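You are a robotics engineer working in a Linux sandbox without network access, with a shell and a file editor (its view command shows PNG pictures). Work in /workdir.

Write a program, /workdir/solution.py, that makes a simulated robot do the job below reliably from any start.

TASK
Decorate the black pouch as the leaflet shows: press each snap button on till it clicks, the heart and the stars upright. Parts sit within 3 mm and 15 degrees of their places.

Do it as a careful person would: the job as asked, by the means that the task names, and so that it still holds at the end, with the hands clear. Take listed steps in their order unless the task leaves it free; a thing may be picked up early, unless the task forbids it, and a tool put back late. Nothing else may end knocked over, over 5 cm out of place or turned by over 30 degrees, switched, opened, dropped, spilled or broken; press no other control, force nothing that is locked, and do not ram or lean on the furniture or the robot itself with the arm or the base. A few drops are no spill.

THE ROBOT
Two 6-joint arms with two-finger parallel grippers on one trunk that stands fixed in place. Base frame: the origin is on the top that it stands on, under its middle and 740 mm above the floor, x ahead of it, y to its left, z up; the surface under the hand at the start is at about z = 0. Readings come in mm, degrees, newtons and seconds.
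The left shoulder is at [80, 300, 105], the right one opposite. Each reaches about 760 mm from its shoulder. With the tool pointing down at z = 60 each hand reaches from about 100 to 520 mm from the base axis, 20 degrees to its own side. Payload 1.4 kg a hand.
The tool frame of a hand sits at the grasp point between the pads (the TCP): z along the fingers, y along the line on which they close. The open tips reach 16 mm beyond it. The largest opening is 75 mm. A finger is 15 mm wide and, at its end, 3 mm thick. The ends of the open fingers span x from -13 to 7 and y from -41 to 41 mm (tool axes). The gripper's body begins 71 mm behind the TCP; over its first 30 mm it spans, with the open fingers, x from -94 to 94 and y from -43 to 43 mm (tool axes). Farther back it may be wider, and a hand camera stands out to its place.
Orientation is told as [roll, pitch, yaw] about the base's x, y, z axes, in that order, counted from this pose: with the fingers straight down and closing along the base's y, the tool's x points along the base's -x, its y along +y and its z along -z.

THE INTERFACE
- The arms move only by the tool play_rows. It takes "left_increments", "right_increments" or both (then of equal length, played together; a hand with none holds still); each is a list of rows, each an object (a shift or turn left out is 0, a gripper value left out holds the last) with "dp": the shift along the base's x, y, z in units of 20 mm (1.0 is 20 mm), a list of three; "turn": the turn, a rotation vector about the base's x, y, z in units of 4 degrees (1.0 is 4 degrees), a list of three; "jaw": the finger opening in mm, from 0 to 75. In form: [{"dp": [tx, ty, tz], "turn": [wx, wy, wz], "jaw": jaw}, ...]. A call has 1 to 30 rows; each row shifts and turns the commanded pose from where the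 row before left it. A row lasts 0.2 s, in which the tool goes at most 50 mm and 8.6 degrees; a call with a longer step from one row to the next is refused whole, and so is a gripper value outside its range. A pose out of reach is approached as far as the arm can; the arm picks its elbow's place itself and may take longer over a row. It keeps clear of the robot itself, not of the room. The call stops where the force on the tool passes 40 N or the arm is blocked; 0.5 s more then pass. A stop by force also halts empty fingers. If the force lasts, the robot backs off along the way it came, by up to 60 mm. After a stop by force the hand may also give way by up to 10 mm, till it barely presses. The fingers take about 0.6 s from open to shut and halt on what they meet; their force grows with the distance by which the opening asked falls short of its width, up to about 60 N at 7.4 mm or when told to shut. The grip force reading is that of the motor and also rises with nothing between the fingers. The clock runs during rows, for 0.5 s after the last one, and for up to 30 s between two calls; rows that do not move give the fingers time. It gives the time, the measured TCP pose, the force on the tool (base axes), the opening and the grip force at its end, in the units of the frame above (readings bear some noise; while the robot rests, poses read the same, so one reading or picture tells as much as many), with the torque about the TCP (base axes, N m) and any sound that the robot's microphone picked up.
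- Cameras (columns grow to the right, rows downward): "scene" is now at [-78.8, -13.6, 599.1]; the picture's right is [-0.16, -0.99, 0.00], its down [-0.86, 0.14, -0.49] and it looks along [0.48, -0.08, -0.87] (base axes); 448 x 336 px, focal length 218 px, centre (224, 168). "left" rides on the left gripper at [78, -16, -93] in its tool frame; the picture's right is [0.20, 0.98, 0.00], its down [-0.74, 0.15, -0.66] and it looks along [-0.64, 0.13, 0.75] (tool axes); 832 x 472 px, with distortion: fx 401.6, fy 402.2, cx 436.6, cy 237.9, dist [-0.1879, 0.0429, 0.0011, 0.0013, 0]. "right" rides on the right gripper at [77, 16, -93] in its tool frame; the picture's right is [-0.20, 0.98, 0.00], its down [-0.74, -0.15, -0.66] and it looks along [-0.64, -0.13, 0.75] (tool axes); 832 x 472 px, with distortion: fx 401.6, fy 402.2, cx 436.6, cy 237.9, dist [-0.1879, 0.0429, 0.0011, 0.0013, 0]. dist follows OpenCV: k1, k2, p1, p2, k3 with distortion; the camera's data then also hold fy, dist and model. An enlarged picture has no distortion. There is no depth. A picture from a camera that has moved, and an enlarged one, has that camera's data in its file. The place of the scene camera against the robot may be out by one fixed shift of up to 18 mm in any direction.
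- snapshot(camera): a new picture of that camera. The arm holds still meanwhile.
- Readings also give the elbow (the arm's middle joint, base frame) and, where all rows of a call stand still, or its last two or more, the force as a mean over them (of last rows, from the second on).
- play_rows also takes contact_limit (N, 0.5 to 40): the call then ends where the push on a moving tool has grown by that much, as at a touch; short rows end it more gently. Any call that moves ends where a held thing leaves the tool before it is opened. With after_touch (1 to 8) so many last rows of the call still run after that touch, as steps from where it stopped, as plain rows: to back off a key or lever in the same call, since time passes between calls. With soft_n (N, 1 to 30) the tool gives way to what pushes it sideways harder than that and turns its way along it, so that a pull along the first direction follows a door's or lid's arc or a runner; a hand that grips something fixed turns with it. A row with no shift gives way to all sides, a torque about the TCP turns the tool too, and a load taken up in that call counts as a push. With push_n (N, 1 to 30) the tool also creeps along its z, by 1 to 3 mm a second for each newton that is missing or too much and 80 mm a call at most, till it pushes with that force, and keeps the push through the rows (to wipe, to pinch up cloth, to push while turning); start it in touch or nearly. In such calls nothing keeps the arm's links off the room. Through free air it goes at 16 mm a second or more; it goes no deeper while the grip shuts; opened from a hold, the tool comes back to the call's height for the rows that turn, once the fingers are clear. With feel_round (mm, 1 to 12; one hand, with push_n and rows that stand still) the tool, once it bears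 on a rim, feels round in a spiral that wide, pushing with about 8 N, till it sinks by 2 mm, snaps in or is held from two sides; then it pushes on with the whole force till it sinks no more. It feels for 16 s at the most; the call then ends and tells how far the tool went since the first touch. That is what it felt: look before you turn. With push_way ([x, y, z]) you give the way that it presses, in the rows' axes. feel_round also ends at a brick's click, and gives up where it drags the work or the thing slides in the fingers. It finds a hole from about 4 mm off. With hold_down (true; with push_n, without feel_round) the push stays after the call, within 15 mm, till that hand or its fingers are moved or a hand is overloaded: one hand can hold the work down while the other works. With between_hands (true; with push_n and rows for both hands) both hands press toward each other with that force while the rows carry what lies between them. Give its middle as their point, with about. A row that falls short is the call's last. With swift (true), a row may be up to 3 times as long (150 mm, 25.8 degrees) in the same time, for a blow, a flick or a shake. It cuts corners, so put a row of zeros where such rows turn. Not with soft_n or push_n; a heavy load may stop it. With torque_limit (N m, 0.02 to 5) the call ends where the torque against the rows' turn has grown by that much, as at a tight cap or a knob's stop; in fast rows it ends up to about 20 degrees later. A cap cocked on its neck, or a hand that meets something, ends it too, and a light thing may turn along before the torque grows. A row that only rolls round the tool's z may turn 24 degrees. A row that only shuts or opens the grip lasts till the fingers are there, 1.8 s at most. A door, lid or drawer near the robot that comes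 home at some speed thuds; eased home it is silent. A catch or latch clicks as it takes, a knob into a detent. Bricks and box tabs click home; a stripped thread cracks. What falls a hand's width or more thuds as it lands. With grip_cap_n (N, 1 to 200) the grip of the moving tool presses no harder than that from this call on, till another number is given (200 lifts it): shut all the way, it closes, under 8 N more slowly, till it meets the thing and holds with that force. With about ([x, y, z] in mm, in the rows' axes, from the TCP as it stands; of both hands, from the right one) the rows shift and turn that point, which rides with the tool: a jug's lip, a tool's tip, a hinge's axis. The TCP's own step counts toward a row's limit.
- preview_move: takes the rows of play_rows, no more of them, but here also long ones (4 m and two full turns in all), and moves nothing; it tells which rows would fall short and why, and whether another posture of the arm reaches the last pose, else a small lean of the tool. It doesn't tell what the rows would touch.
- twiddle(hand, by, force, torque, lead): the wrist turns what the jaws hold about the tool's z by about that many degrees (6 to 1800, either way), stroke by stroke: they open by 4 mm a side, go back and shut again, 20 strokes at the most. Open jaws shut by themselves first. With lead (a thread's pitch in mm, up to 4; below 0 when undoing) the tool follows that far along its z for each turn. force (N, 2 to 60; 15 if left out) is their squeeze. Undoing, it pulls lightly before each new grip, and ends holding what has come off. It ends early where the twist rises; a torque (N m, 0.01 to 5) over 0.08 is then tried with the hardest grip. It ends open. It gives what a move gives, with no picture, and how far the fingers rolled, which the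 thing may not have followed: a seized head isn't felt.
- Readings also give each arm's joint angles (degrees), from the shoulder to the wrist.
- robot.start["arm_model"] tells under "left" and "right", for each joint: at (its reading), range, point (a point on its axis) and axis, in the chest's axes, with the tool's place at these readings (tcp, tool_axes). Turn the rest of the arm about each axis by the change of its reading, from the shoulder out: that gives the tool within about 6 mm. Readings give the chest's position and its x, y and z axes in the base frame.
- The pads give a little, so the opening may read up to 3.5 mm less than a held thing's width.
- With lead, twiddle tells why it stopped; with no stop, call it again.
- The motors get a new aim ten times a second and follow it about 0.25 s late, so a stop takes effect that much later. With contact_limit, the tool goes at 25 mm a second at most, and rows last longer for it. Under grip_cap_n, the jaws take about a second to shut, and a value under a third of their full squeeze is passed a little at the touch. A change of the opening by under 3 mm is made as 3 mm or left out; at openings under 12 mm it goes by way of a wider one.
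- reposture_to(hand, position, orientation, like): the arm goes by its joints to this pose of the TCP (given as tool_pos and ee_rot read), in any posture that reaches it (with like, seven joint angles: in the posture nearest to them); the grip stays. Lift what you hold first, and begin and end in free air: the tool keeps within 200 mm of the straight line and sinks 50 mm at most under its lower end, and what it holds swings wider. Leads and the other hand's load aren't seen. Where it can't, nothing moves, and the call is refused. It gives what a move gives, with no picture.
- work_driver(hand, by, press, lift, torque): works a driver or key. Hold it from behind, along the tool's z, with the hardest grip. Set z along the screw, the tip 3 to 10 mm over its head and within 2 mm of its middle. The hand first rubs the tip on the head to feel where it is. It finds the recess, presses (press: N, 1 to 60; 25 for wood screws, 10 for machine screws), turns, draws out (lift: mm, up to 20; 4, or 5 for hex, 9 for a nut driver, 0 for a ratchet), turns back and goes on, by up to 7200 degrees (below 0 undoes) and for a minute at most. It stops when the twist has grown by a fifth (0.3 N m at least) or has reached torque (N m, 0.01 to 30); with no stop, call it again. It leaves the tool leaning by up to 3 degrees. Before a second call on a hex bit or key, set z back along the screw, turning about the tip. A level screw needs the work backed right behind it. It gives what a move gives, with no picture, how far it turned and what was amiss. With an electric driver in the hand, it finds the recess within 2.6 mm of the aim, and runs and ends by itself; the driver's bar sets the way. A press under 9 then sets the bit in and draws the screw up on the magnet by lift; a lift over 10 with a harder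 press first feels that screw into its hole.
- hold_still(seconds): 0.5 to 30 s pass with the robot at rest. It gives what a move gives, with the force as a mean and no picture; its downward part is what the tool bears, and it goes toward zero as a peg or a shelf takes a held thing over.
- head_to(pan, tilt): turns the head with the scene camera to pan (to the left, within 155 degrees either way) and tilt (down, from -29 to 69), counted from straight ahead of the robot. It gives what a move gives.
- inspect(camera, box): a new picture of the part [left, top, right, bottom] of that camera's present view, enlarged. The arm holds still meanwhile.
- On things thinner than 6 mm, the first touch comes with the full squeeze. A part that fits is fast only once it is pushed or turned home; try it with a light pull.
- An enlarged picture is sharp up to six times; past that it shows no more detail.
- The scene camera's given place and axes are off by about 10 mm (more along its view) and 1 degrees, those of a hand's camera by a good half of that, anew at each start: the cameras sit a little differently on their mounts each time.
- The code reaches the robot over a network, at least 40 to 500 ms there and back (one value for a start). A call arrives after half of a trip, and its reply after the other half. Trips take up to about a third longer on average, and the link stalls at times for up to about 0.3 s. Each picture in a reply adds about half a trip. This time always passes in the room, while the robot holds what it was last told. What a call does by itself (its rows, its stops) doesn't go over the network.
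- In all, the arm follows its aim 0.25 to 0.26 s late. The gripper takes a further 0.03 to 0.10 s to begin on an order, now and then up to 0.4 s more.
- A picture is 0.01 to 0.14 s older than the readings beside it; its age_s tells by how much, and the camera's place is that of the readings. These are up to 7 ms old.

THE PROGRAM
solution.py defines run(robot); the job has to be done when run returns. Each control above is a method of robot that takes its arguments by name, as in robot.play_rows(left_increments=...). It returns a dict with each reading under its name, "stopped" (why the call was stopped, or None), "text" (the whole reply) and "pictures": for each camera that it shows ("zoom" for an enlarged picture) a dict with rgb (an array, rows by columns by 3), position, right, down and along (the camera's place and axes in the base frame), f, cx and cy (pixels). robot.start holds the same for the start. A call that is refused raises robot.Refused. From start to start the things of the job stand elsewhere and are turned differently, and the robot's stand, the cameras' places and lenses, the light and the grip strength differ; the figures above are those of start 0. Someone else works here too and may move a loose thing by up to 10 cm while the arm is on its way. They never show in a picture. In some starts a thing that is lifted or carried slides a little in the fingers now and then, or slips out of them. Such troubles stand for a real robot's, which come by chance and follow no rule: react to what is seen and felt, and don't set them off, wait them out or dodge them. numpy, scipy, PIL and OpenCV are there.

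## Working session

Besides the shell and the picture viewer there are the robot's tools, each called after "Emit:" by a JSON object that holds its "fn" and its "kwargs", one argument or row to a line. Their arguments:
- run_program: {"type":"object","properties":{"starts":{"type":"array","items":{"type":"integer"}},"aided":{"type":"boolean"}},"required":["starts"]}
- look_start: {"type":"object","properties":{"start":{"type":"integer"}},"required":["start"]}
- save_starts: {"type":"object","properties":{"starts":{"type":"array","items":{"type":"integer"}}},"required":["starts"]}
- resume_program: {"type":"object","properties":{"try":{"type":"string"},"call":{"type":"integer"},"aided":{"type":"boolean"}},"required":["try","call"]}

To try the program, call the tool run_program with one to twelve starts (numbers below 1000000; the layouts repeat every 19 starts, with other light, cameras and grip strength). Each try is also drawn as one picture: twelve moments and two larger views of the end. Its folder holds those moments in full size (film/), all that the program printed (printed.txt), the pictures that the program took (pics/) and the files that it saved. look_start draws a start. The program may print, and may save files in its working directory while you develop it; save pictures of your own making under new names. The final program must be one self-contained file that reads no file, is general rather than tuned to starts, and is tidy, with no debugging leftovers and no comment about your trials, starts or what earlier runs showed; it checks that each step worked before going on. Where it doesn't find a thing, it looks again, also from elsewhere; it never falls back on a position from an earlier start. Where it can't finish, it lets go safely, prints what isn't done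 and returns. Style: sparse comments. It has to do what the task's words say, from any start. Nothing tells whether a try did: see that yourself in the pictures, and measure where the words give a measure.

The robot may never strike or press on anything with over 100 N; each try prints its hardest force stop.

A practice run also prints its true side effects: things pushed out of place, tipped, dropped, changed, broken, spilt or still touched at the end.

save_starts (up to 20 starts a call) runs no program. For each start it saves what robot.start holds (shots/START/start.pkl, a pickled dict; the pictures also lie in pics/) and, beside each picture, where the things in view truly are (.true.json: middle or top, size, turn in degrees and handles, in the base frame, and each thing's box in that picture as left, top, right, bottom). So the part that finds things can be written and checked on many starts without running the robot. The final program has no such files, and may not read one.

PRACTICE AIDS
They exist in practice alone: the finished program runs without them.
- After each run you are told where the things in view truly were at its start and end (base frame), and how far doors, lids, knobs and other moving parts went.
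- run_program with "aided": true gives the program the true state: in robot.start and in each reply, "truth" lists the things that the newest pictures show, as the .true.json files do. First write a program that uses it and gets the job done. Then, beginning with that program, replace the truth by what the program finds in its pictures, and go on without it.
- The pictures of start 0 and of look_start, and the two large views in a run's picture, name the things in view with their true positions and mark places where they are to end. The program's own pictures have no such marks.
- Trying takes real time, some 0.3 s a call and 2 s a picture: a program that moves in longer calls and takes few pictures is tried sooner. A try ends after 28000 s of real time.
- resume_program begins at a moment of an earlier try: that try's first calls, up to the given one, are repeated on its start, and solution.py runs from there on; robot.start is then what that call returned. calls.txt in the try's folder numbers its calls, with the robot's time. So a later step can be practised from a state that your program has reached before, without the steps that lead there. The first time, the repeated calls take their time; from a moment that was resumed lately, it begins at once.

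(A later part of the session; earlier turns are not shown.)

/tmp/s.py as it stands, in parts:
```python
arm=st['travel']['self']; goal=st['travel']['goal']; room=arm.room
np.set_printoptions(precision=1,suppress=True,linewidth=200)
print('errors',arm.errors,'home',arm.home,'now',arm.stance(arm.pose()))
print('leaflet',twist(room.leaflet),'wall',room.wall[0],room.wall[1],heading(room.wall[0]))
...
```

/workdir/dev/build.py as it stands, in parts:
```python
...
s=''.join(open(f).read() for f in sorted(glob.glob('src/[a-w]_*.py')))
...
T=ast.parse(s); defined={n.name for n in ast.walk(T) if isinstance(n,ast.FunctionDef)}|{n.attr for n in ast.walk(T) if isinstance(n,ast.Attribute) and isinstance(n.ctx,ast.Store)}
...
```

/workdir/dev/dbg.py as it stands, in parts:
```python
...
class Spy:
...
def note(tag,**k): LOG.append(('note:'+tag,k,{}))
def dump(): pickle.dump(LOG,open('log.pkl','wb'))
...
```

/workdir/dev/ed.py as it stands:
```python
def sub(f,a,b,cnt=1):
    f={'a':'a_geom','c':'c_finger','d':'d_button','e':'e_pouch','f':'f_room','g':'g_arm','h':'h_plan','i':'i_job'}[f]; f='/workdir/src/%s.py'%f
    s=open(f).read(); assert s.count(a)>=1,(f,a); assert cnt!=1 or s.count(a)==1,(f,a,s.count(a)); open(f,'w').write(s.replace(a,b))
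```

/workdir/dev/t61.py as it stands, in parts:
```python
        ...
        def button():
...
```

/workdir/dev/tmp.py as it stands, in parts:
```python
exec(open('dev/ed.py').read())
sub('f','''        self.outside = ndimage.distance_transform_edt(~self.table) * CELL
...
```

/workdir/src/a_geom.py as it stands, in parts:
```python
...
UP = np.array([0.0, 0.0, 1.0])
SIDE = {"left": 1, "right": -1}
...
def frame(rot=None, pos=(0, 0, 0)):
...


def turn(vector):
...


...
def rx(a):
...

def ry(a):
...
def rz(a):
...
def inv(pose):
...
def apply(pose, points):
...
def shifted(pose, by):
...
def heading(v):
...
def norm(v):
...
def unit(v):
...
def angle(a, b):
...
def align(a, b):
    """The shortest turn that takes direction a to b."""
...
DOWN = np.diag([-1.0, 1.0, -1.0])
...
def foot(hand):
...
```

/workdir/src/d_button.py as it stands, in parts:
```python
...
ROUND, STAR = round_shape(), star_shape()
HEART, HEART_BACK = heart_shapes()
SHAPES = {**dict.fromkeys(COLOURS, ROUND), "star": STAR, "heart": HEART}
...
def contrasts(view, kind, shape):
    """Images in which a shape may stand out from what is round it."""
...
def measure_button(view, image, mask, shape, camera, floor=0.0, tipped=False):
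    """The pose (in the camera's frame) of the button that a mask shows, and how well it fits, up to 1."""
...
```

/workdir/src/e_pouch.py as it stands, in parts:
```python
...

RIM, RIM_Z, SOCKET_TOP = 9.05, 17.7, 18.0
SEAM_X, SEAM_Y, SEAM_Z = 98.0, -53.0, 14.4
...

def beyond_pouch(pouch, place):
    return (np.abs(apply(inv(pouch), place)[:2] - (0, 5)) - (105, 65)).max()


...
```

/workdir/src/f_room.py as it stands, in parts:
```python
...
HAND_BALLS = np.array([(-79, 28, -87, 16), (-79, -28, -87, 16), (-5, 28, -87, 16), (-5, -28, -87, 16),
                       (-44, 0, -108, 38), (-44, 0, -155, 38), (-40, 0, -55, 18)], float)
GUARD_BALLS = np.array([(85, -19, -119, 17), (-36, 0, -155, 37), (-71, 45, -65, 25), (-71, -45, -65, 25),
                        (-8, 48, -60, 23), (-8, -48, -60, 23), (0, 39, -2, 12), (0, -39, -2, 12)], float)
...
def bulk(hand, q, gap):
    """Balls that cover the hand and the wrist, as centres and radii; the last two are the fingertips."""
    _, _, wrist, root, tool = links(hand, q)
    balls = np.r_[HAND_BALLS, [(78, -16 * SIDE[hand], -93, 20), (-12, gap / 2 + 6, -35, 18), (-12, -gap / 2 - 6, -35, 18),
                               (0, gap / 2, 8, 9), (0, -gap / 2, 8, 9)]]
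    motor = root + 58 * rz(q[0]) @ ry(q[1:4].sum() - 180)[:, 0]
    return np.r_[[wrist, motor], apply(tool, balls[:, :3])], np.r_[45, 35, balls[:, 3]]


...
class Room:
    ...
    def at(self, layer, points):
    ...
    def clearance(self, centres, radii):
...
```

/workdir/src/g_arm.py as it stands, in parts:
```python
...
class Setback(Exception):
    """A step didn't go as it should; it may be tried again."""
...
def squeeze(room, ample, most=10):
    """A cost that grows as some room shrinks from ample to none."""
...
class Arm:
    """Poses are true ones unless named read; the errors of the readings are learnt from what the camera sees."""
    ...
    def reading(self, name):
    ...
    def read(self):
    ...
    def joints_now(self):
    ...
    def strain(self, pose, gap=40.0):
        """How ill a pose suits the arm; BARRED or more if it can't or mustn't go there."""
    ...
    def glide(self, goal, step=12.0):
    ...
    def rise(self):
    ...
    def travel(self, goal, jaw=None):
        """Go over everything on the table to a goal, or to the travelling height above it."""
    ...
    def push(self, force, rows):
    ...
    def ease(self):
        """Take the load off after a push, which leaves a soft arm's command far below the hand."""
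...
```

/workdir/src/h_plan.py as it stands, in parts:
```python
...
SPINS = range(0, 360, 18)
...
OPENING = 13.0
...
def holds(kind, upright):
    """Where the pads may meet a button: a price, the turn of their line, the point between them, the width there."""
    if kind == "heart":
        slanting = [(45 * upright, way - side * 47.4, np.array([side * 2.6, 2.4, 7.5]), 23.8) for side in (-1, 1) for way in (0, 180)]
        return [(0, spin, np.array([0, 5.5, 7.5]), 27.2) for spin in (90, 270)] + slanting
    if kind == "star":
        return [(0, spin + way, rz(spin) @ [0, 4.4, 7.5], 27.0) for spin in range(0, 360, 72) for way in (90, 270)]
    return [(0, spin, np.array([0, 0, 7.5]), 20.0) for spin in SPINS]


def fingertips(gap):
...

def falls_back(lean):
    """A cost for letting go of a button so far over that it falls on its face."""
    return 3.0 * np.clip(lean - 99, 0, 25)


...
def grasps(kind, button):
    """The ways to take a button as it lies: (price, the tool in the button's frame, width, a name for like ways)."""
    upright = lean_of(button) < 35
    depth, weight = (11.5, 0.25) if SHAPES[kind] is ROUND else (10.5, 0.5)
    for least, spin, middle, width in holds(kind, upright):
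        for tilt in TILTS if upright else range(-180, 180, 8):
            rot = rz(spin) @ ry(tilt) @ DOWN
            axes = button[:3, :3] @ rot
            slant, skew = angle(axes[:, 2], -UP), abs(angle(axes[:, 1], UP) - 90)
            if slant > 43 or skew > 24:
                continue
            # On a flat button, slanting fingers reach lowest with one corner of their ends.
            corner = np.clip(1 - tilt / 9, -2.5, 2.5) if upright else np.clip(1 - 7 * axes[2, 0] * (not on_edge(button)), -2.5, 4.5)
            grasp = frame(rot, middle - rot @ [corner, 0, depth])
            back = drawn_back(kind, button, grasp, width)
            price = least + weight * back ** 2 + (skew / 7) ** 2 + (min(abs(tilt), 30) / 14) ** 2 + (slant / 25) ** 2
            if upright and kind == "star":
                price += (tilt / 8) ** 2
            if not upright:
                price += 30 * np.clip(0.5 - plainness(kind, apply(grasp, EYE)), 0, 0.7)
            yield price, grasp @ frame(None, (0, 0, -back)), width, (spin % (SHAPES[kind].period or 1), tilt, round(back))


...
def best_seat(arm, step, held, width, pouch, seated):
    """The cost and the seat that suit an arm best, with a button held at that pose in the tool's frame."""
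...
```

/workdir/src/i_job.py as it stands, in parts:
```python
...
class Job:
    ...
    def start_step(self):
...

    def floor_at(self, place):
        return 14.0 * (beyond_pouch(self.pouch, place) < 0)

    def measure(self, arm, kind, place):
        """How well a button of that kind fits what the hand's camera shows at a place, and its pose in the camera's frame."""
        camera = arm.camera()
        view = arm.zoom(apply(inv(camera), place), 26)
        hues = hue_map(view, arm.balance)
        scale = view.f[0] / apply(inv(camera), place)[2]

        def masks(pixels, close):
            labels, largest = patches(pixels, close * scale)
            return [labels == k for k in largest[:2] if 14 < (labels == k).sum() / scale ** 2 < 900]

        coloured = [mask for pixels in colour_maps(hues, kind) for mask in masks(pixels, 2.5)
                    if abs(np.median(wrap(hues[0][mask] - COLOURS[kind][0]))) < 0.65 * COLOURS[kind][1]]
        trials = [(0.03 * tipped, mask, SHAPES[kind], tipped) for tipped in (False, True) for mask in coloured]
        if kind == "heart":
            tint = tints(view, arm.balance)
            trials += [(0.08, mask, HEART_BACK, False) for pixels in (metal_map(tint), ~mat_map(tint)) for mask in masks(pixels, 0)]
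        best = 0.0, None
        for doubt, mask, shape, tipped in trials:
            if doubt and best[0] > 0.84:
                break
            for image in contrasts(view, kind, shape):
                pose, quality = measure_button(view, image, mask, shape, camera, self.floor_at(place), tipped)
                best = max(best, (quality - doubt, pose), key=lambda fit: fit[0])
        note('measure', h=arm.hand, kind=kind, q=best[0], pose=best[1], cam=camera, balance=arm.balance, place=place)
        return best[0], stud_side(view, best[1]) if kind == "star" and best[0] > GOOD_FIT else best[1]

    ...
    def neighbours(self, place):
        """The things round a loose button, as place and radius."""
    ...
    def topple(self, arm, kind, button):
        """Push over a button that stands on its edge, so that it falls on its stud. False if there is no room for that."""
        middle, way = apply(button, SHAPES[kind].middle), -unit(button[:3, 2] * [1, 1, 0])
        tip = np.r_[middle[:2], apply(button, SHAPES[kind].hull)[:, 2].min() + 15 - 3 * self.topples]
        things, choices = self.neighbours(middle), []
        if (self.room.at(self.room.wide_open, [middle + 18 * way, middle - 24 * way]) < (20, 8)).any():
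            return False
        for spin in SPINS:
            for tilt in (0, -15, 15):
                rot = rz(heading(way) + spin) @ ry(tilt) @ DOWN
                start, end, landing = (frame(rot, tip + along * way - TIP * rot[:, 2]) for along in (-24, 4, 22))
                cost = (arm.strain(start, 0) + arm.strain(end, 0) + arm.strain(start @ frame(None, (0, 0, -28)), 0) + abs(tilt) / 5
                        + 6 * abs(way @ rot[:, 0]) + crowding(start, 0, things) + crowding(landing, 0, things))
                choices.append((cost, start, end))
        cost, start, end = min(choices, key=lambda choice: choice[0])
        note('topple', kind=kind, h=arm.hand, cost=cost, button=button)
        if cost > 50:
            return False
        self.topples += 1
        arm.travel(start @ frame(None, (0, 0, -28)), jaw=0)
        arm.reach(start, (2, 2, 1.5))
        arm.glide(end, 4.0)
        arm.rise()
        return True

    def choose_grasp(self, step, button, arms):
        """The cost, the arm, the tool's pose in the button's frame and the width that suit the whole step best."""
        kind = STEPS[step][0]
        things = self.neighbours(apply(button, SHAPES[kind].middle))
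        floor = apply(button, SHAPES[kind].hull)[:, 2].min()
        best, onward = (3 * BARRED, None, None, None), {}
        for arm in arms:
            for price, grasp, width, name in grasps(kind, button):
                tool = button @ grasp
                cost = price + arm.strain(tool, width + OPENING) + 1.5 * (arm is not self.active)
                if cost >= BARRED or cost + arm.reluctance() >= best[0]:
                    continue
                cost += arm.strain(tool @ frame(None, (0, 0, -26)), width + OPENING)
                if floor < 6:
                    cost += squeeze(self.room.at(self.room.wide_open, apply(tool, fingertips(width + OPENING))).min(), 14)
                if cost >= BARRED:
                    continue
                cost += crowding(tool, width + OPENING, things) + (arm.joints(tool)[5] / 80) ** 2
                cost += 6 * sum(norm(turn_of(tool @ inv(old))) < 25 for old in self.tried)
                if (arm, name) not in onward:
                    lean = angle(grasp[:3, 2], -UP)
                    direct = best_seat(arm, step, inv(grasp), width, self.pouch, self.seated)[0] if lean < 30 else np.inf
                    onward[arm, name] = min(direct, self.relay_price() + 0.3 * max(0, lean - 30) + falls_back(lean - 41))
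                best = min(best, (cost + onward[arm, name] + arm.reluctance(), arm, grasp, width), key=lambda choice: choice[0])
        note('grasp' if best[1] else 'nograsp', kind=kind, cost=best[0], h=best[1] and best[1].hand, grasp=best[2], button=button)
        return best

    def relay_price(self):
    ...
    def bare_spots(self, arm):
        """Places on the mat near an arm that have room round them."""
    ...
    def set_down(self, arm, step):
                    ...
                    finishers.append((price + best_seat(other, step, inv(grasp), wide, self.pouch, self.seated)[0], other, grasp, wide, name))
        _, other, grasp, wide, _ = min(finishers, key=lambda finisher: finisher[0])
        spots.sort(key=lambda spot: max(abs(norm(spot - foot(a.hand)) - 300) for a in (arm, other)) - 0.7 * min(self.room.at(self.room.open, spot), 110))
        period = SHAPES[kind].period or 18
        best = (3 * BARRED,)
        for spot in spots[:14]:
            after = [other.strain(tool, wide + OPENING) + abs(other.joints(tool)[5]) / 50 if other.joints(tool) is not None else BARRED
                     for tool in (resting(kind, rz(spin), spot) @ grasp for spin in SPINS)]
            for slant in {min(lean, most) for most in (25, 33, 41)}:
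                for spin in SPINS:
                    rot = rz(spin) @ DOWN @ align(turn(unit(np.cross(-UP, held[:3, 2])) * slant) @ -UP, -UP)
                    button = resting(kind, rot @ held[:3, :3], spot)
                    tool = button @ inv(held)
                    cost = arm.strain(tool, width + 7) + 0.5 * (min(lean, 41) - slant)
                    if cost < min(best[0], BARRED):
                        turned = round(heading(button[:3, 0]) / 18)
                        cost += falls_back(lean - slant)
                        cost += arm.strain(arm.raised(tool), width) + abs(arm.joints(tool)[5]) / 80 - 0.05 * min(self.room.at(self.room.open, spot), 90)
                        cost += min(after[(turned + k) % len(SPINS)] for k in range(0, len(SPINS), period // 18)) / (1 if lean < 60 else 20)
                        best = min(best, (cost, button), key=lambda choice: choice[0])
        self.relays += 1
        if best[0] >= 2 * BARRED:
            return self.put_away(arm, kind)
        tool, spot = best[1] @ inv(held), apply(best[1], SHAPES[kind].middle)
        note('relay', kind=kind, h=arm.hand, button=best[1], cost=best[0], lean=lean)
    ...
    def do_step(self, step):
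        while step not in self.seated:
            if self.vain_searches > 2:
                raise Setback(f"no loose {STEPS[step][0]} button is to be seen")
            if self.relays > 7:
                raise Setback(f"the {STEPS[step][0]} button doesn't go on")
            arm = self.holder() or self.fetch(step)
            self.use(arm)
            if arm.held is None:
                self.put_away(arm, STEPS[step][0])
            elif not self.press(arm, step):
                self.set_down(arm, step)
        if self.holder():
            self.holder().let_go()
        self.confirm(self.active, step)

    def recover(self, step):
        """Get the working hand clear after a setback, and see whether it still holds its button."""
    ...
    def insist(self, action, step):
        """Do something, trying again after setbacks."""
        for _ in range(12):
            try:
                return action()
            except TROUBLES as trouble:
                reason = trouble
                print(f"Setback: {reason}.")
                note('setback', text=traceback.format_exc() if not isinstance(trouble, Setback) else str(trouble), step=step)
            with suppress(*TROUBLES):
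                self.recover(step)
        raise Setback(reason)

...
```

View /tmp/m.png

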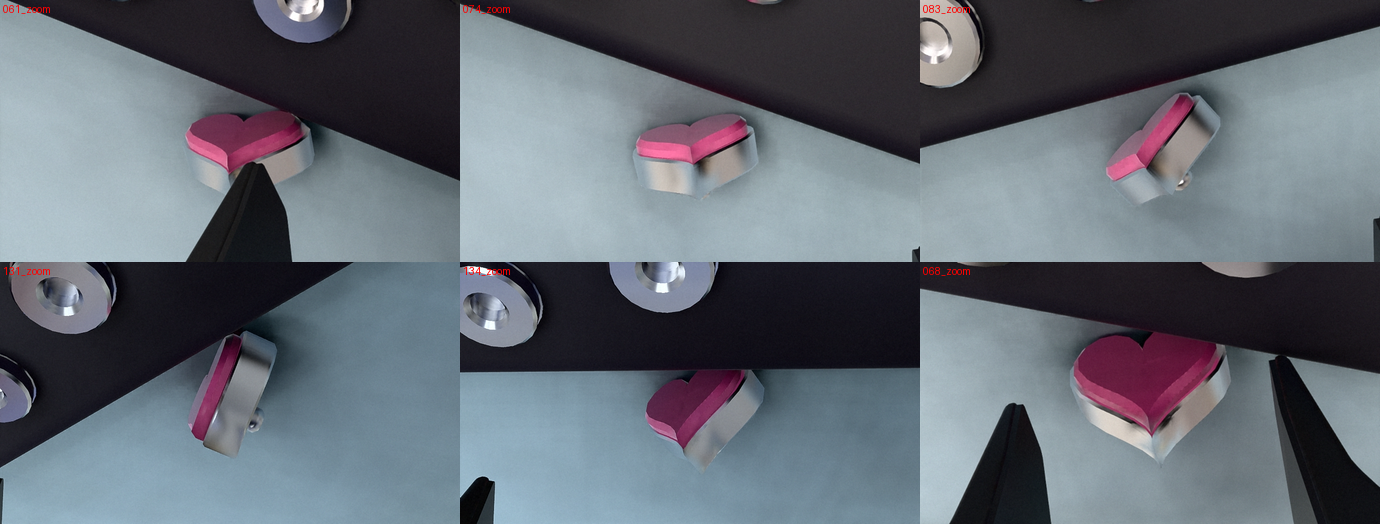

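```bash
cd /workdir; cat > dev/e18.py <<'EOF'
TROUBLES=(Exception,)
_run=run
def run(robot):
    robot=Spy(robot)
    def decorate(s):
        s.insist(s.begin,0); arm=s.active
        spots=sorted(s.bare_spots(arm),key=lambda p:abs(norm(p-foot(arm.hand))-300)-2*min(s.room.at(s.room.open,p),130))
        p=spots[0]; az=heading(p-foot(arm.hand)); print(arm.hand,p,s.room.at(s.room.open,p),az)
        for spin in (0,90,-90):
            for tilt in (0,30,38,44,-30,-38,-44):
                pose=frame(rz(az+spin)@ry(tilt)@DOWN,p+45*UP)
                if arm.strain(pose)>90 or (tilt==0 and spin): continue
                try:
                    arm.travel(pose,jaw=40); arm.glide(pose); a=arm.pose(); arm.push(3,16); b=arm.pose()
                    c,r=bulk(arm.hand,arm.joints_now()+arm.errors[:6],40)
                    print(spin,tilt,'slant %.0f->%.0f'%(angle(a[:3,2],-UP),angle(b[:3,2],-UP)),'z %.1f'%b[2,3],'tips %.1f'%apply(b,fingertips(40))[:,2].min(),'ball %.1f #%d'%((c[:,2]-r)[:-4].min(),(c[:,2]-r)[:-4].argmin()),'F',round(arm.reading('wrist_force')[2]),'T',arm.reading('wrist_torque'))
                    arm.ease(); arm.rise()
                except Setback as e: print(spin,tilt,e); s.recover(0)
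    Job.decorate=decorate
    Job.finish=lambda s:None
    try: _run(robot)
    finally: dump()
EOF
python dev/build.py e18
```

```text
undefined place in top
2258 lines
```

Emit:
{"fn": "run_program", "kwargs": {
  "starts": [0],
  "aided": true
}}

```text
start 0: the program ran to its end; ended at 186 s after 92 calls; force stops 0; side effects: none; picture: runs/044_start0/film.png
truly, at the start (base frame, mm): leather pouch middle [305.0, -140.0, 7.0], turned -90.0 degrees; round snap button middle [158.0, -61.0, 8.0], turned -96.0 degrees; star snap button middle [426.0, -17.0, 6.0], turned -126.0 degrees; round snap button middle [216.0, 59.0, 8.0], turned 95.0 degrees; round snap button middle [361.0, 221.0, 8.0], turned -23.0 degrees; round snap button middle [132.0, 99.0, 8.0], turned -82.0 degrees; round snap button middle [391.0, -320.0, 8.0], turned -21.0 degrees; round snap button middle [301.0, -464.0, 8.0], turned 30.0 degrees; heart snap button middle [422.0, -219.0, 7.0], turned 46.0 degrees; star snap button middle [434.0, -395.0, 6.0], turned 123.0 degrees; round snap button middle [191.0, -157.0, 8.0], turned 96.0 degrees; spare snap button middle [318.0, -360.0, 17.0], turned -90.0 degrees; button board middle [295.0, -360.0, 6.0], turned -90.0 degrees; spare snap button middle [318.0, 124.0, 17.0], turned -90.0 degrees; leaflet middle [584.0, -135.0, 133.0], turned -91.0 degrees; button board middle [295.0, 80.0, 6.0], turned -90.0 degrees
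truly, at the end (base frame, mm): leather pouch middle [305.0, -140.0, 7.0], turned -90.0 degrees; round snap button middle [158.0, -61.0, 8.0], turned -96.0 degrees; star snap button middle [426.0, -17.0, 6.0], turned -126.0 degrees; round snap button middle [216.0, 59.0, 8.0], turned 95.0 degrees; round snap button middle [361.0, 221.0, 8.0], turned -23.0 degrees; round snap button middle [132.0, 99.0, 8.0], turned -82.0 degrees; round snap button middle [391.0, -320.0, 8.0], turned -21.0 degrees; round snap button middle [301.0, -464.0, 8.0], turned 30.0 degrees; heart snap button middle [422.0, -219.0, 7.0], turned 46.0 degrees; star snap button middle [434.0, -395.0, 6.0], turned 123.0 degrees; round snap button middle [191.0, -157.0, 8.0], turned 96.0 degrees; button board middle [295.0, 80.0, 6.0], turned -90.0 degrees; spare snap button middle [318.0, 124.0, 17.0], turned -90.0 degrees; button board middle [295.0, -360.0, 6.0], turned -90.0 degrees; spare snap button middle [318.0, -360.0, 17.0], turned -90.0 degrees
right [155.  10.   0.] 69.46221994724903 72.96223220437436
0 0 slant 0->0 z 21.2 tips 5.2 ball 58.3 #8 F 4 T [-0.01, 0.05, -0.02]
0 -30 slant 31->31 z 24.9 tips 7.6 ball 45.0 #9 F 4 T [-0.1, 0.06, -0.03]
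0 -38 slant 38->39 z 25.1 tips 8.3 ball 29.0 #9 F 5 T [-0.05, 0.09, 0.02]
0 -44 slant 44->44 z 25.1 tips 8.8 ball 17.5 #9 F 4 T [-0.1, 0.13, 0.03]
90 -30 slant 30->30 z 22.3 tips 4.9 ball 43.4 #9 F 5 T [0.03, -0.04, -0.01]
90 -38 slant 38->38 z 21.1 tips 4.1 ball 26.0 #9 F 5 T [-0.17, -0.08, 0.01]
90 -44 slant 44->44 z 20.6 tips 4.3 ball 12.9 #9 F 5 T [-0.13, 0.0, 0.04]
-90 30 slant 30->30 z 21.3 tips 5.4 ball 30.8 #8 F 4 T [-0.14, -0.02, 0.08]
-90 38 slant 38->38 z 31.0 tips 16.1 ball 31.4 #8 F 5 T [-0.09, -0.51, -0.14]
-90 44 slant 44->44 z 41.6 tips 27.5 ball 32.6 #3 F 4 T [-0.08, -0.53, -0.07]
-90 -30 slant 30->30 z 23.4 tips 5.9 ball 45.5 #9 F 4 T [0.09, 0.07, -0.03]
-90 -38 slant 38->38 z 22.8 tips 5.7 ball 28.0 #9 F 5 T [0.0, 0.04, 0.03]
-90 -44 slant 44->44 z 22.4 tips 6.0 ball 15.3 #9 F 5 T [0.04, 0.01, -0.03]
```

```bash
cd /workdir
cat > dev/e18.py <<'EOF'
TROUBLES=(Exception,)
_run=run
def run(robot):
    robot=Spy(robot)
    def decorate(s):
        s.insist(s.begin,0); arm=s.active; room=s.room
        def place(tilt,skew):
            best=(-1,)
            for p in room.cells[::6,::6].reshape(-1,3):
                if room.at(room.open,p)<45 or not 180<norm(p-foot(arm.hand))<450 or room.at(room.outside,p)>-60: continue
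                for spin in range(0,360,30):
                    pose=frame(rz(spin)@ry(tilt)@rx(skew)@DOWN,p+62*UP)
                    o=min(room.at(room.open,apply(pose,(-95 if tilt>0 else 90,0,-60))),1.6*room.at(room.open,p))
                    if o>best[0] and arm.strain(pose)<15 and arm.strain(shifted(pose,10*UP))<15: best=(o,pose)
            return best
        for tilt,skew,gaps in ((25,0,(40,)),(32,0,(40,)),(38,0,(40,)),(46,0,(40,15,70)),(56,0,(40,)),(44,15,(40,20)),(44,-15,(40,20)),(-44,0,(40,)),(-50,0,(40,)),(-56,0,(40,)),(-50,15,(40,)),(-50,-15,(40,))):
            o,*pose=place(tilt,skew)
            if not pose: print(tilt,skew,'none'); continue
            for gap in gaps:
                try:
                    arm.travel(pose[0],jaw=gap); arm.glide(pose[0]); arm.push(3,22); b=arm.pose()
                    print(tilt,skew,gap,'open %.0f'%o,'n',(-b[2,:3]).round(3).tolist(),'z %.1f'%b[2,3],'tips %.1f'%apply(b,fingertips(gap))[:,2].min(),'F',round(arm.reading('wrist_force')[2],1),'T',(b[:3,:3].T@arm.reading('wrist_torque')).round(2).tolist())
                    arm.ease(); arm.rise()
                except Setback as e: print(tilt,e); s.recover(0)
    Job.decorate=decorate
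    Job.finish=lambda s:None
    try: _run(robot)
    finally: dump()
EOF
python dev/build.py e18
```

```text
undefined place in top
2264 lines
```

Emit:
{"fn": "run_program", "kwargs": {
  "starts": [0,2],
  "aided": true
}}

```text
start 0: the program ran to its end; ended at 243 s after 107 calls; force stops 0; side effects: none; picture: runs/045_start0/film.png
truly, at the start (base frame, mm): leather pouch middle [305.0, -140.0, 7.0], turned -90.0 degrees; round snap button middle [158.0, -61.0, 8.0], turned -96.0 degrees; star snap button middle [426.0, -17.0, 6.0], turned -126.0 degrees; round snap button middle [216.0, 59.0, 8.0], turned 95.0 degrees; round snap button middle [361.0, 221.0, 8.0], turned -23.0 degrees; round snap button middle [132.0, 99.0, 8.0], turned -82.0 degrees; round snap button middle [391.0, -320.0, 8.0], turned -21.0 degrees; round snap button middle [301.0, -464.0, 8.0], turned 30.0 degrees; heart snap button middle [422.0, -219.0, 7.0], turned 46.0 degrees; star snap button middle [434.0, -395.0, 6.0], turned 123.0 degrees; round snap button middle [191.0, -157.0, 8.0], turned 96.0 degrees; spare snap button middle [318.0, -360.0, 17.0], turned -90.0 degrees; button board middle [295.0, -360.0, 6.0], turned -90.0 degrees; spare snap button middle [318.0, 124.0, 17.0], turned -90.0 degrees; leaflet middle [584.0, -135.0, 133.0], turned -91.0 degrees; button board middle [295.0, 80.0, 6.0], turned -90.0 degrees
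truly, at the end (base frame, mm): leather pouch middle [305.0, -140.0, 7.0], turned -90.0 degrees; round snap button middle [158.0, -61.0, 8.0], turned -96.0 degrees; star snap button middle [426.0, -17.0, 6.0], turned -126.0 degrees; round snap button middle [216.0, 59.0, 8.0], turned 95.0 degrees; round snap button middle [361.0, 221.0, 8.0], turned -23.0 degrees; round snap button middle [132.0, 99.0, 8.0], turned -82.0 degrees; round snap button middle [391.0, -320.0, 8.0], turned -21.0 degrees; heart snap button middle [422.0, -219.0, 7.0], turned 46.0 degrees; star snap button middle [434.0, -395.0, 6.0], turned 123.0 degrees; button board middle [295.0, 80.0, 6.0], turned -90.0 degrees; spare snap button middle [318.0, 124.0, 17.0], turned -90.0 degrees; button board middle [295.0, -360.0, 6.0], turned -90.0 degrees; spare snap button middle [318.0, -360.0, 17.0], turned -90.0 degrees
25 0 40 open 66 n [-0.426, -0.0, 0.905] z 22.0 tips 6.0 F 4.7 T [-0.03, -0.05, 0.03]
32 0 40 open 66 n [-0.525, -0.01, 0.851] z 22.1 tips 6.3 F 3.9 T [0.11, -0.05, 0.01]
38 0 40 open 57 n [-0.628, -0.003, 0.778] z 21.7 tips 6.9 F 4.3 T [0.1, -0.05, 0.03]
46 0 40 open 57 n [-0.724, 0.001, 0.689] z 34.6 tips 20.8 F 6.7 T [0.06, -0.79, -0.02]
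46 0 15 open 57 n [-0.726, -0.008, 0.688] z 35.3 tips 21.5 F 3.5 T [0.03, -0.27, 0.06]
46 0 70 open 57 n [-0.716, -0.01, 0.698] z 34.1 tips 19.9 F 3.2 T [0.15, -0.35, 0.03]
56 0 40 open 60 n [-0.833, 0.001, 0.554] z 52.3 tips 40.3 F 5.2 T [0.16, -0.5, 0.02]
44 15 40 open 58 n [-0.694, -0.186, 0.695] z 44.8 tips 26.8 F 6.9 T [0.26, -0.72, -0.06]
44 15 20 open 58 n [-0.697, -0.177, 0.695] z 42.7 tips 26.7 F 5.8 T [0.13, -0.53, -0.04]
44 -15 40 open 60 n [-0.696, 0.185, 0.694] z 41.4 tips 23.5 F 5.4 T [-0.26, -0.67, -0.09]
44 -15 20 open 60 n [-0.69, 0.18, 0.701] z 39.2 tips 23.1 F 3.5 T [-0.15, -0.32, 0.02]
-44 0 40 open 60 n [0.697, 0.008, 0.717] z 21.3 tips 4.8 F 0.8 T [-0.0, 0.02, -0.0]
-50 0 40 open 60 n [0.766, 0.007, 0.643] z 20.8 tips 5.1 F 4.7 T [-0.15, 0.09, 0.03]
-56 0 40 open 54 n [0.826, 0.004, 0.564] z 31.8 tips 16.9 F 4.6 T [-0.04, 0.64, 0.07]
-50 15 40 open 75 n [0.773, -0.168, 0.612] z 27.8 tips 8.8 F 4.9 T [0.12, 0.07, -0.01]
-50 -15 40 open 60 n [0.783, 0.154, 0.603] z 26.1 tips 7.5 F 4.5 T [-0.04, 0.1, -0.02]

start 2: the program ran to its end; ended at 244 s after 110 calls; force stops 0; side effects: none; picture: runs/045_start2/film.png
truly, at the start (base frame, mm): leather pouch middle [255.0, 210.0, 7.0], turned -90.0 degrees; round snap button middle [119.0, 223.0, 8.0], turned -94.0 degrees; star snap button middle [105.0, 458.0, 6.0], turned 108.0 degrees; round snap button middle [360.0, 456.0, 8.0], turned -10.0 degrees; round snap button middle [337.0, 362.0, 8.0], turned 116.0 degrees; round snap button middle [350.0, -108.0, 8.0], turned -175.0 degrees; heart snap button middle [154.0, 15.0, 7.0], turned 6.0 degrees; star snap button middle [143.0, -77.0, 6.0], turned -124.0 degrees; round snap button middle [115.0, 145.0, 8.0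], turned 79.0 degrees; leaflet middle [520.0, 243.0, 133.0], turned -89.0 degrees; button board middle [245.0, 430.0, 6.0], turned -90.0 degrees; suede tassel middle [599.0, -300.0, 305.0], turned -86.0 degrees; suede tassel middle [599.0, -210.0, 305.0], turned -91.0 degrees; suede tassel middle [599.0, -120.0, 305.0], turned -96.0 degrees; spare snap button middle [268.0, -10.0, 17.0], turned -90.0 degrees; scrap tray middle [165.0, -515.0, 11.0], turned -90.0 degrees
truly, at the end (base frame, mm): leather pouch middle [255.0, 210.0, 7.0], turned -90.0 degrees; round snap button middle [119.0, 223.0, 8.0], turned -94.0 degrees; star snap button middle [105.0, 458.0, 6.0], turned 108.0 degrees; round snap button middle [337.0, 362.0, 8.0], turned 116.0 degrees; round snap button middle [260.0, 539.0, 8.0], turned -6.0 degrees; round snap button middle [337.0, -4.0, 8.0], turned 17.0 degrees; heart snap button middle [154.0, 15.0, 7.0], turned 6.0 degrees; star snap button middle [143.0, -77.0, 6.0], turned -124.0 degrees; round snap button middle [115.0, 145.0, 8.0], turned 79.0 degrees; button board middle [245.0, -10.0, 6.0], turned -90.0 degrees; scrap tray middle [165.0, -515.0, 11.0], turned -90.0 degrees
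25 0 40 open 64 n [-0.424, -0.002, 0.906] z 22.4 tips 6.4 F 5.2 T [-0.09, -0.15, 0.02]
32 0 40 open 64 n [-0.539, 0.003, 0.842] z 22.2 tips 6.7 F 5.7 T [-0.09, -0.14, 0.03]
38 0 40 open 64 n [-0.616, -0.006, 0.788] z 22.0 tips 7.0 F 3.3 T [-0.16, -0.57, 0.03]
46 0 40 open 60 n [-0.725, -0.005, 0.688] z 37.3 tips 23.4 F 5.0 T [-0.14, -0.58, -0.04]
46 0 15 open 60 n [-0.721, -0.003, 0.693] z 35.8 tips 22.0 F 4.8 T [-0.1, -0.46, -0.04]
46 0 70 open 60 n [-0.723, -0.007, 0.691] z 37.8 tips 23.8 F 5.7 T [-0.25, -0.62, -0.06]
56 0 40 open 65 n [-0.832, -0.007, 0.554] z 53.8 tips 41.7 F 5.7 T [-0.09, -0.6, -0.12]
44 15 40 open 66 n [-0.695, -0.192, 0.693] z 39.3 tips 21.3 F 4.8 T [0.21, -0.59, 0.1]
44 15 20 open 66 n [-0.698, -0.185, 0.692] z 38.0 tips 22.0 F 4.4 T [0.12, -0.57, 0.13]
44 -15 40 open 58 n [-0.699, 0.182, 0.692] z 41.5 tips 23.7 F 6.0 T [-0.23, -0.71, 0.04]
44 -15 20 open 58 n [-0.686, 0.181, 0.704] z 37.0 tips 20.8 F 5.1 T [-0.14, -0.57, 0.07]
-44 0 40 open 65 n [0.698, 0.003, 0.716] z 21.2 tips 4.8 F 3.9 T [-0.03, 0.08, 0.02]
-50 0 40 open 65 n [0.768, -0.003, 0.64] z 20.2 tips 4.6 F 5.3 T [0.04, 0.09, -0.06]
-56 0 40 open 60 n [0.828, 0.002, 0.561] z 28.4 tips 13.7 F 6.4 T [0.12, 1.01, 0.05]
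-50 15 40 open 60 n [0.764, -0.166, 0.624] z 23.7 tips 4.7 F 4.7 T [0.07, 0.05, -0.02]
-50 -15 40 open 58 n [0.768, 0.172, 0.617] z 22.5 tips 3.4 F 4.8 T [-0.1, 0.08, 0.04]
```

```bash
cd /workdir; cat > /tmp/p.py <<'EOF'
exec(open('dev/ed.py').read())
sub('f',"""    balls = np.r_[HAND_BALLS, [(78, -16 * SIDE[hand], -93, 20), (-12, gap / 2 + 6, -35, 18), (-12, -gap / 2 - 6, -35, 18),
                               (0, gap / 2, 8, 9), (0, -gap / 2, 8, 9)]]
""","""    fingers = [(x, side * (gap / 2 + y), z, radius) for x, y, z, radius in FINGER_BALLS for side in (-1, 1)]
    balls = np.r_[HAND_BALLS, [(76, -16 * SIDE[hand], -97, 20)], fingers]
""")
sub('f',"GUARD_BALLS = np","FINGER_BALLS = ((-81, 18, -62, 14), (-12, 6, -35, 18), (0, 0, 8, 9))\nGUARD_BALLS = np")
sub('f',"the last two are the fingertips","the last four are the fingers' ends")
sub('e',"""def beyond_pouch(pouch, place):
    return (np.abs(apply(inv(pouch), place)[:2] - (0, 5)) - (105, 65)).max()""","""def beyond_pouch(pouch, places):
    return (np.abs(apply(inv(pouch), places)[..., :2] - (0, 5)) - (105, 65)).max(-1)""")
sub('e',"RIM, RIM_Z, SOCKET_TOP = 9.05, 17.7, 18.0","POUCH_TOP, RIM, RIM_Z, SOCKET_TOP = 14.0, 9.05, 17.7, 18.0")
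sub('h',"""        slanting = [(45 * upright, way - side * 47.4, np.array([side * 2.6, 2.4, 7.5]), 23.8) for side in (-1, 1) for way in (0, 180)]
        return [(0, spin, np.array([0, 5.5, 7.5]), 27.2) for spin in (90, 270)] + slanting
""","""        slanting = [(45 * upright, way - side * 47.4, np.array([side * 2.6, 2.4, 7.5]), 23.8) for side in (-1, 1) for way in (0, 180)]
        lengthwise = [(60, spin, np.array([0, 0, 7.5]), 24.6) for spin in (0, 180)]
        return [(0, spin, np.array([0, 5.5, 7.5]), 27.2) for spin in (90, 270)] + slanting + lengthwise
""")
sub('h','''def falls_back(lean):
    """A cost for letting go of a button so far over that it falls on its face."""
    return 3.0 * np.clip(lean - 99, 0, 25)
''','''def falls_back(kind, up):
    """A cost for letting go of a button, with that way in its frame up, so that it may fall on its face."""
    lean, way = angle(up, UP), unit(up * [1, 1, 0])
    down, aside = SHAPES[kind].hull @ -way, SHAPES[kind].hull @ np.cross(way, UP)
    foot = aside[down > down.max() - 1.5]
    return 3.0 * np.clip(lean - 101, 0, 20) + 25 * (75 < lean < 121 and min(foot.max(), -foot.min()) < 3.5)


def slanted(held, slant):
    """The way up in the tool's frame once the hand slants so as to set a held button more upright."""
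    return turn(unit(np.cross(-UP, held[:3, 2])) * min(slant, angle(held[:3, 2], -UP))) @ -UP
''')
sub('h',"range(-180, 180, 8):","range(-180, 180, 4):")
sub('h',"if slant > 43 or skew > 24:","if slant > 45 or skew > 24:")
sub('i',"""                    lean = angle(grasp[:3, 2], -UP)
                    direct = best_seat(arm, step, inv(grasp), width, self.pouch, self.seated)[0] if lean < 30 else np.inf
                    onward[arm, name] = min(direct, self.relay_price() + 0.3 * max(0, lean - 30) + falls_back(lean - 41))
""","""                    held, lean = inv(grasp), angle(grasp[:3, 2], -UP)
                    direct = best_seat(arm, step, held, width, self.pouch, self.seated)[0] if lean < 30 else np.inf
                    # The hand can slant farther toward its camera than toward its fingers' roots.
                    up = grasp[:3, :3] @ slanted(held, 46 if held[0, 2] < 0 else 33)
                    onward[arm, name] = min(direct, self.relay_price() + 0.3 * max(0, lean - 30) + falls_back(kind, up))
""")
sub('i',"""            for slant in {min(lean, most) for most in (25, 33, 41)}:
                for spin in SPINS:
                    rot = rz(spin) @ DOWN @ align(turn(unit(np.cross(-UP, held[:3, 2])) * slant) @ -UP, -UP)
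""","""            for slant in {min(lean, most) for most in (25, 33, 41, 46)}:
                for spin in SPINS:
                    rot = rz(spin) @ DOWN @ align(slanted(held, slant), -UP)
""")
sub('i',"cost += falls_back(lean - slant)","cost += falls_back(kind, button[2, :3])")
sub('i',"""                    cost += squeeze(self.room.at(self.room.wide_open, apply(tool, fingertips(width + OPENING))).min(), 14)
""","""                    tips = apply(tool, fingertips(width + OPENING))
                    cost += squeeze(self.room.at(self.room.wide_open, tips).min(), 14) + squeeze(beyond_pouch(self.pouch, tips).min(), 7, 50)
""")
sub('i',"""    def floor_at(self, place):
        return 14.0 * (beyond_pouch(self.pouch, place) < 0)
""","""    def floors_at(self, place):
        \"\"\"The heights of what a button seen at a place may lie on, the likelier first.\"\"\"
        beyond = beyond_pouch(self.pouch, place)
        return (POUCH_TOP, 0.0)[::1 if beyond < -5 else -1][:1 + (abs(beyond) < 25)]
""")
sub('i',"""        for doubt, mask, shape, tipped in trials:
            if doubt and best[0] > 0.84:
                break
            for image in contrasts(view, kind, shape):
                pose, quality = measure_button(view, image, mask, shape, camera, self.floor_at(place), tipped)
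""","""        for (doubt, mask, shape, tipped), floor in product(trials, self.floors_at(place)):
            if doubt and best[0] > 0.84:
                break
            for image in contrasts(view, kind, shape):
                pose, quality = measure_button(view, image, mask, shape, camera, floor, tipped)
""")
sub('i',"""        things, choices = self.neighbours(middle), []
        if (self.room.at(self.room.wide_open, [middle + 18 * way, middle - 24 * way]) < (20, 8)).any():
            return False
""","""        things, choices = self.neighbours(middle), []
        if beyond_pouch(self.pouch, middle) > 0 and min(beyond_pouch(self.pouch, middle + np.outer((-24, 4), way))) < 10:
            tip[2] = POUCH_TOP + 4.5
        elif (self.room.at(self.room.wide_open, [middle + 18 * way, middle - 24 * way]) < (8, 8)).any():
            return False
""")
sub('i',"for _ in range(12):","for _ in range(20):")
sub('i',"self.relays > 7","self.relays > 9")
EOF
python /tmp/p.py
cat > dev/e17.py <<'EOF'
TROUBLES=(Exception,)
_run=run
def run(robot):
    robot=Spy(robot)
    seed=int(abs(robot.start['left_tool_pos'][2])*10+abs(robot.start['right_tool_pos'][0])*10); rng=np.random.default_rng(seed)
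    left=[3]; armed=[None]
    _press,_play=Job.press,Arm.play
    def press(s,arm,step):
        if left[0] and angle(arm.held[:3,2],-UP)<33:
            left[0]-=1; note('snapped',step=-1)
            spots=[p for p in s.bare_spots(arm) if 200<norm(p-foot(arm.hand))<420 and p[0]>100 and s.room.clearance(p[None]+20*UP,10)>90] or s.bare_spots(arm)
            if left[0]<2:
                for i in rng.permutation(len(spots)):
                    p=spots[i]; goal=frame(rz(heading(p-foot(arm.hand))+rng.uniform(-60,60))@DOWN,p+64*UP)
                    if arm.strain(goal)<10: break
                arm.travel(goal)
            armed[0]=s
        return _press(s,arm,step)
    def play(arm,rows,**o):
        if armed[0] and arm.width and not o and len(rows)>=6 and arm.pose()[2,3]>45:
            k=int(rng.integers(0,min(len(rows),27)-2)); rows=[dict(r) for r in rows[:k+3]]; rows[k]['jaw']=arm.gap()+6
            note('drop',kind='heart'); armed[0].start_step(); armed[0]=None; tries[0]=0
            try: _play(arm,rows+[{}])
            except Setback: pass
            raise Setback('dropped on purpose')
        return _play(arm,rows,**o)
    tries=[0]
    def decorate(s):
        s.insist(s.begin,0); s.start_step()
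        while tries[0]<16:
            try: s.do_step(0); break
            except Exception as e: note('setback',text=traceback.format_exc() if not isinstance(e,Setback) else str(e),step=0); tries[0]+=1
            with suppress(Exception): s.recover(0)
        print('seated',list(s.seated),'drops',3-left[0])
    Job.press,Arm.play,Job.decorate=press,play,decorate
    Job.finish=lambda s:None
    try: _run(robot)
    finally: dump()
EOF
python dev/build.py e17
cat > /tmp/t.py <<'EOF'
exec(open('dev/lib.py').read())
h=HEART.hull; print(h[:,1].min(),h[:,1].max())
for k in ('heart','star','red'):
    print(k,[int(falls_back(k,rz(a)@rx(-98)@UP)) for a in range(0,360,12)])
EOF
python /tmp/t.py
```

```text
undefined place in top
2291 lines
-12.349967459498496 12.234186435377355
heart [25, 25, 25, 25, 0, 25, 25, 25, 25, 25, 25, 0, 25, 25, 25, 0, 25, 25, 25, 0, 25, 25, 25, 25, 25, 25, 0, 25, 25, 25]
star [0, 25, 25, 25, 25, 25, 0, 25, 25, 25, 25, 25, 0, 25, 25, 25, 25, 25, 0, 25, 25, 25, 25, 25, 0, 25, 25, 25, 25, 25]
red [0, 0, 0, 0, 0, 0, 0, 0, 0, 0, 0, 0, 0, 0, 0, 0, 0, 0, 0, 0, 0, 0, 0, 0, 0, 0, 0, 0, 0, 0]
```

```bash
cd /workdir; cat > /tmp/p.py <<'EOF'
exec(open('dev/ed.py').read())
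sub('h',"""    lean, way = angle(up, UP), unit(up * [1, 1, 0])
    down, aside = SHAPES[kind].hull @ -way, SHAPES[kind].hull @ np.cross(way, UP)
    foot = aside[down > down.max() - 1.5]
    return 3.0 * np.clip(lean - 101, 0, 20) + 25 * (75 < lean < 121 and min(foot.max(), -foot.min()) < 3.5)
""","""    shape, lean, way = SHAPES[kind], angle(up, UP), unit(up * [1, 1, 0])
    down, aside = shape.hull @ -way, shape.hull @ np.cross(way, UP)
    footing = aside[down > down.max() - 1.5]
    rolls_over = shape is not ROUND and lean > 75 and min(footing.max(), -footing.min()) < 5.5
    return min(60, 3 * max(0, lean - 101) + 35 * rolls_over)
""")
EOF
python /tmp/p.py; python /tmp/t.py; python dev/build.py e17
```

```text
-12.349967459498496 12.234186435377355
heart [35, 35, 35, 35, 0, 35, 35, 35, 35, 35, 35, 35, 35, 35, 35, 0, 35, 35, 35, 35, 35, 35, 35, 35, 35, 35, 0, 35, 35, 35]
star [0, 35, 35, 35, 35, 35, 0, 35, 35, 35, 35, 35, 0, 35, 35, 35, 35, 35, 0, 35, 35, 35, 35, 35, 0, 35, 35, 35, 35, 35]
red [0, 0, 0, 0, 0, 0, 0, 0, 0, 0, 0, 0, 0, 0, 0, 0, 0, 0, 0, 0, 0, 0, 0, 0, 0, 0, 0, 0, 0, 0]
undefined place in top
2292 lines
```

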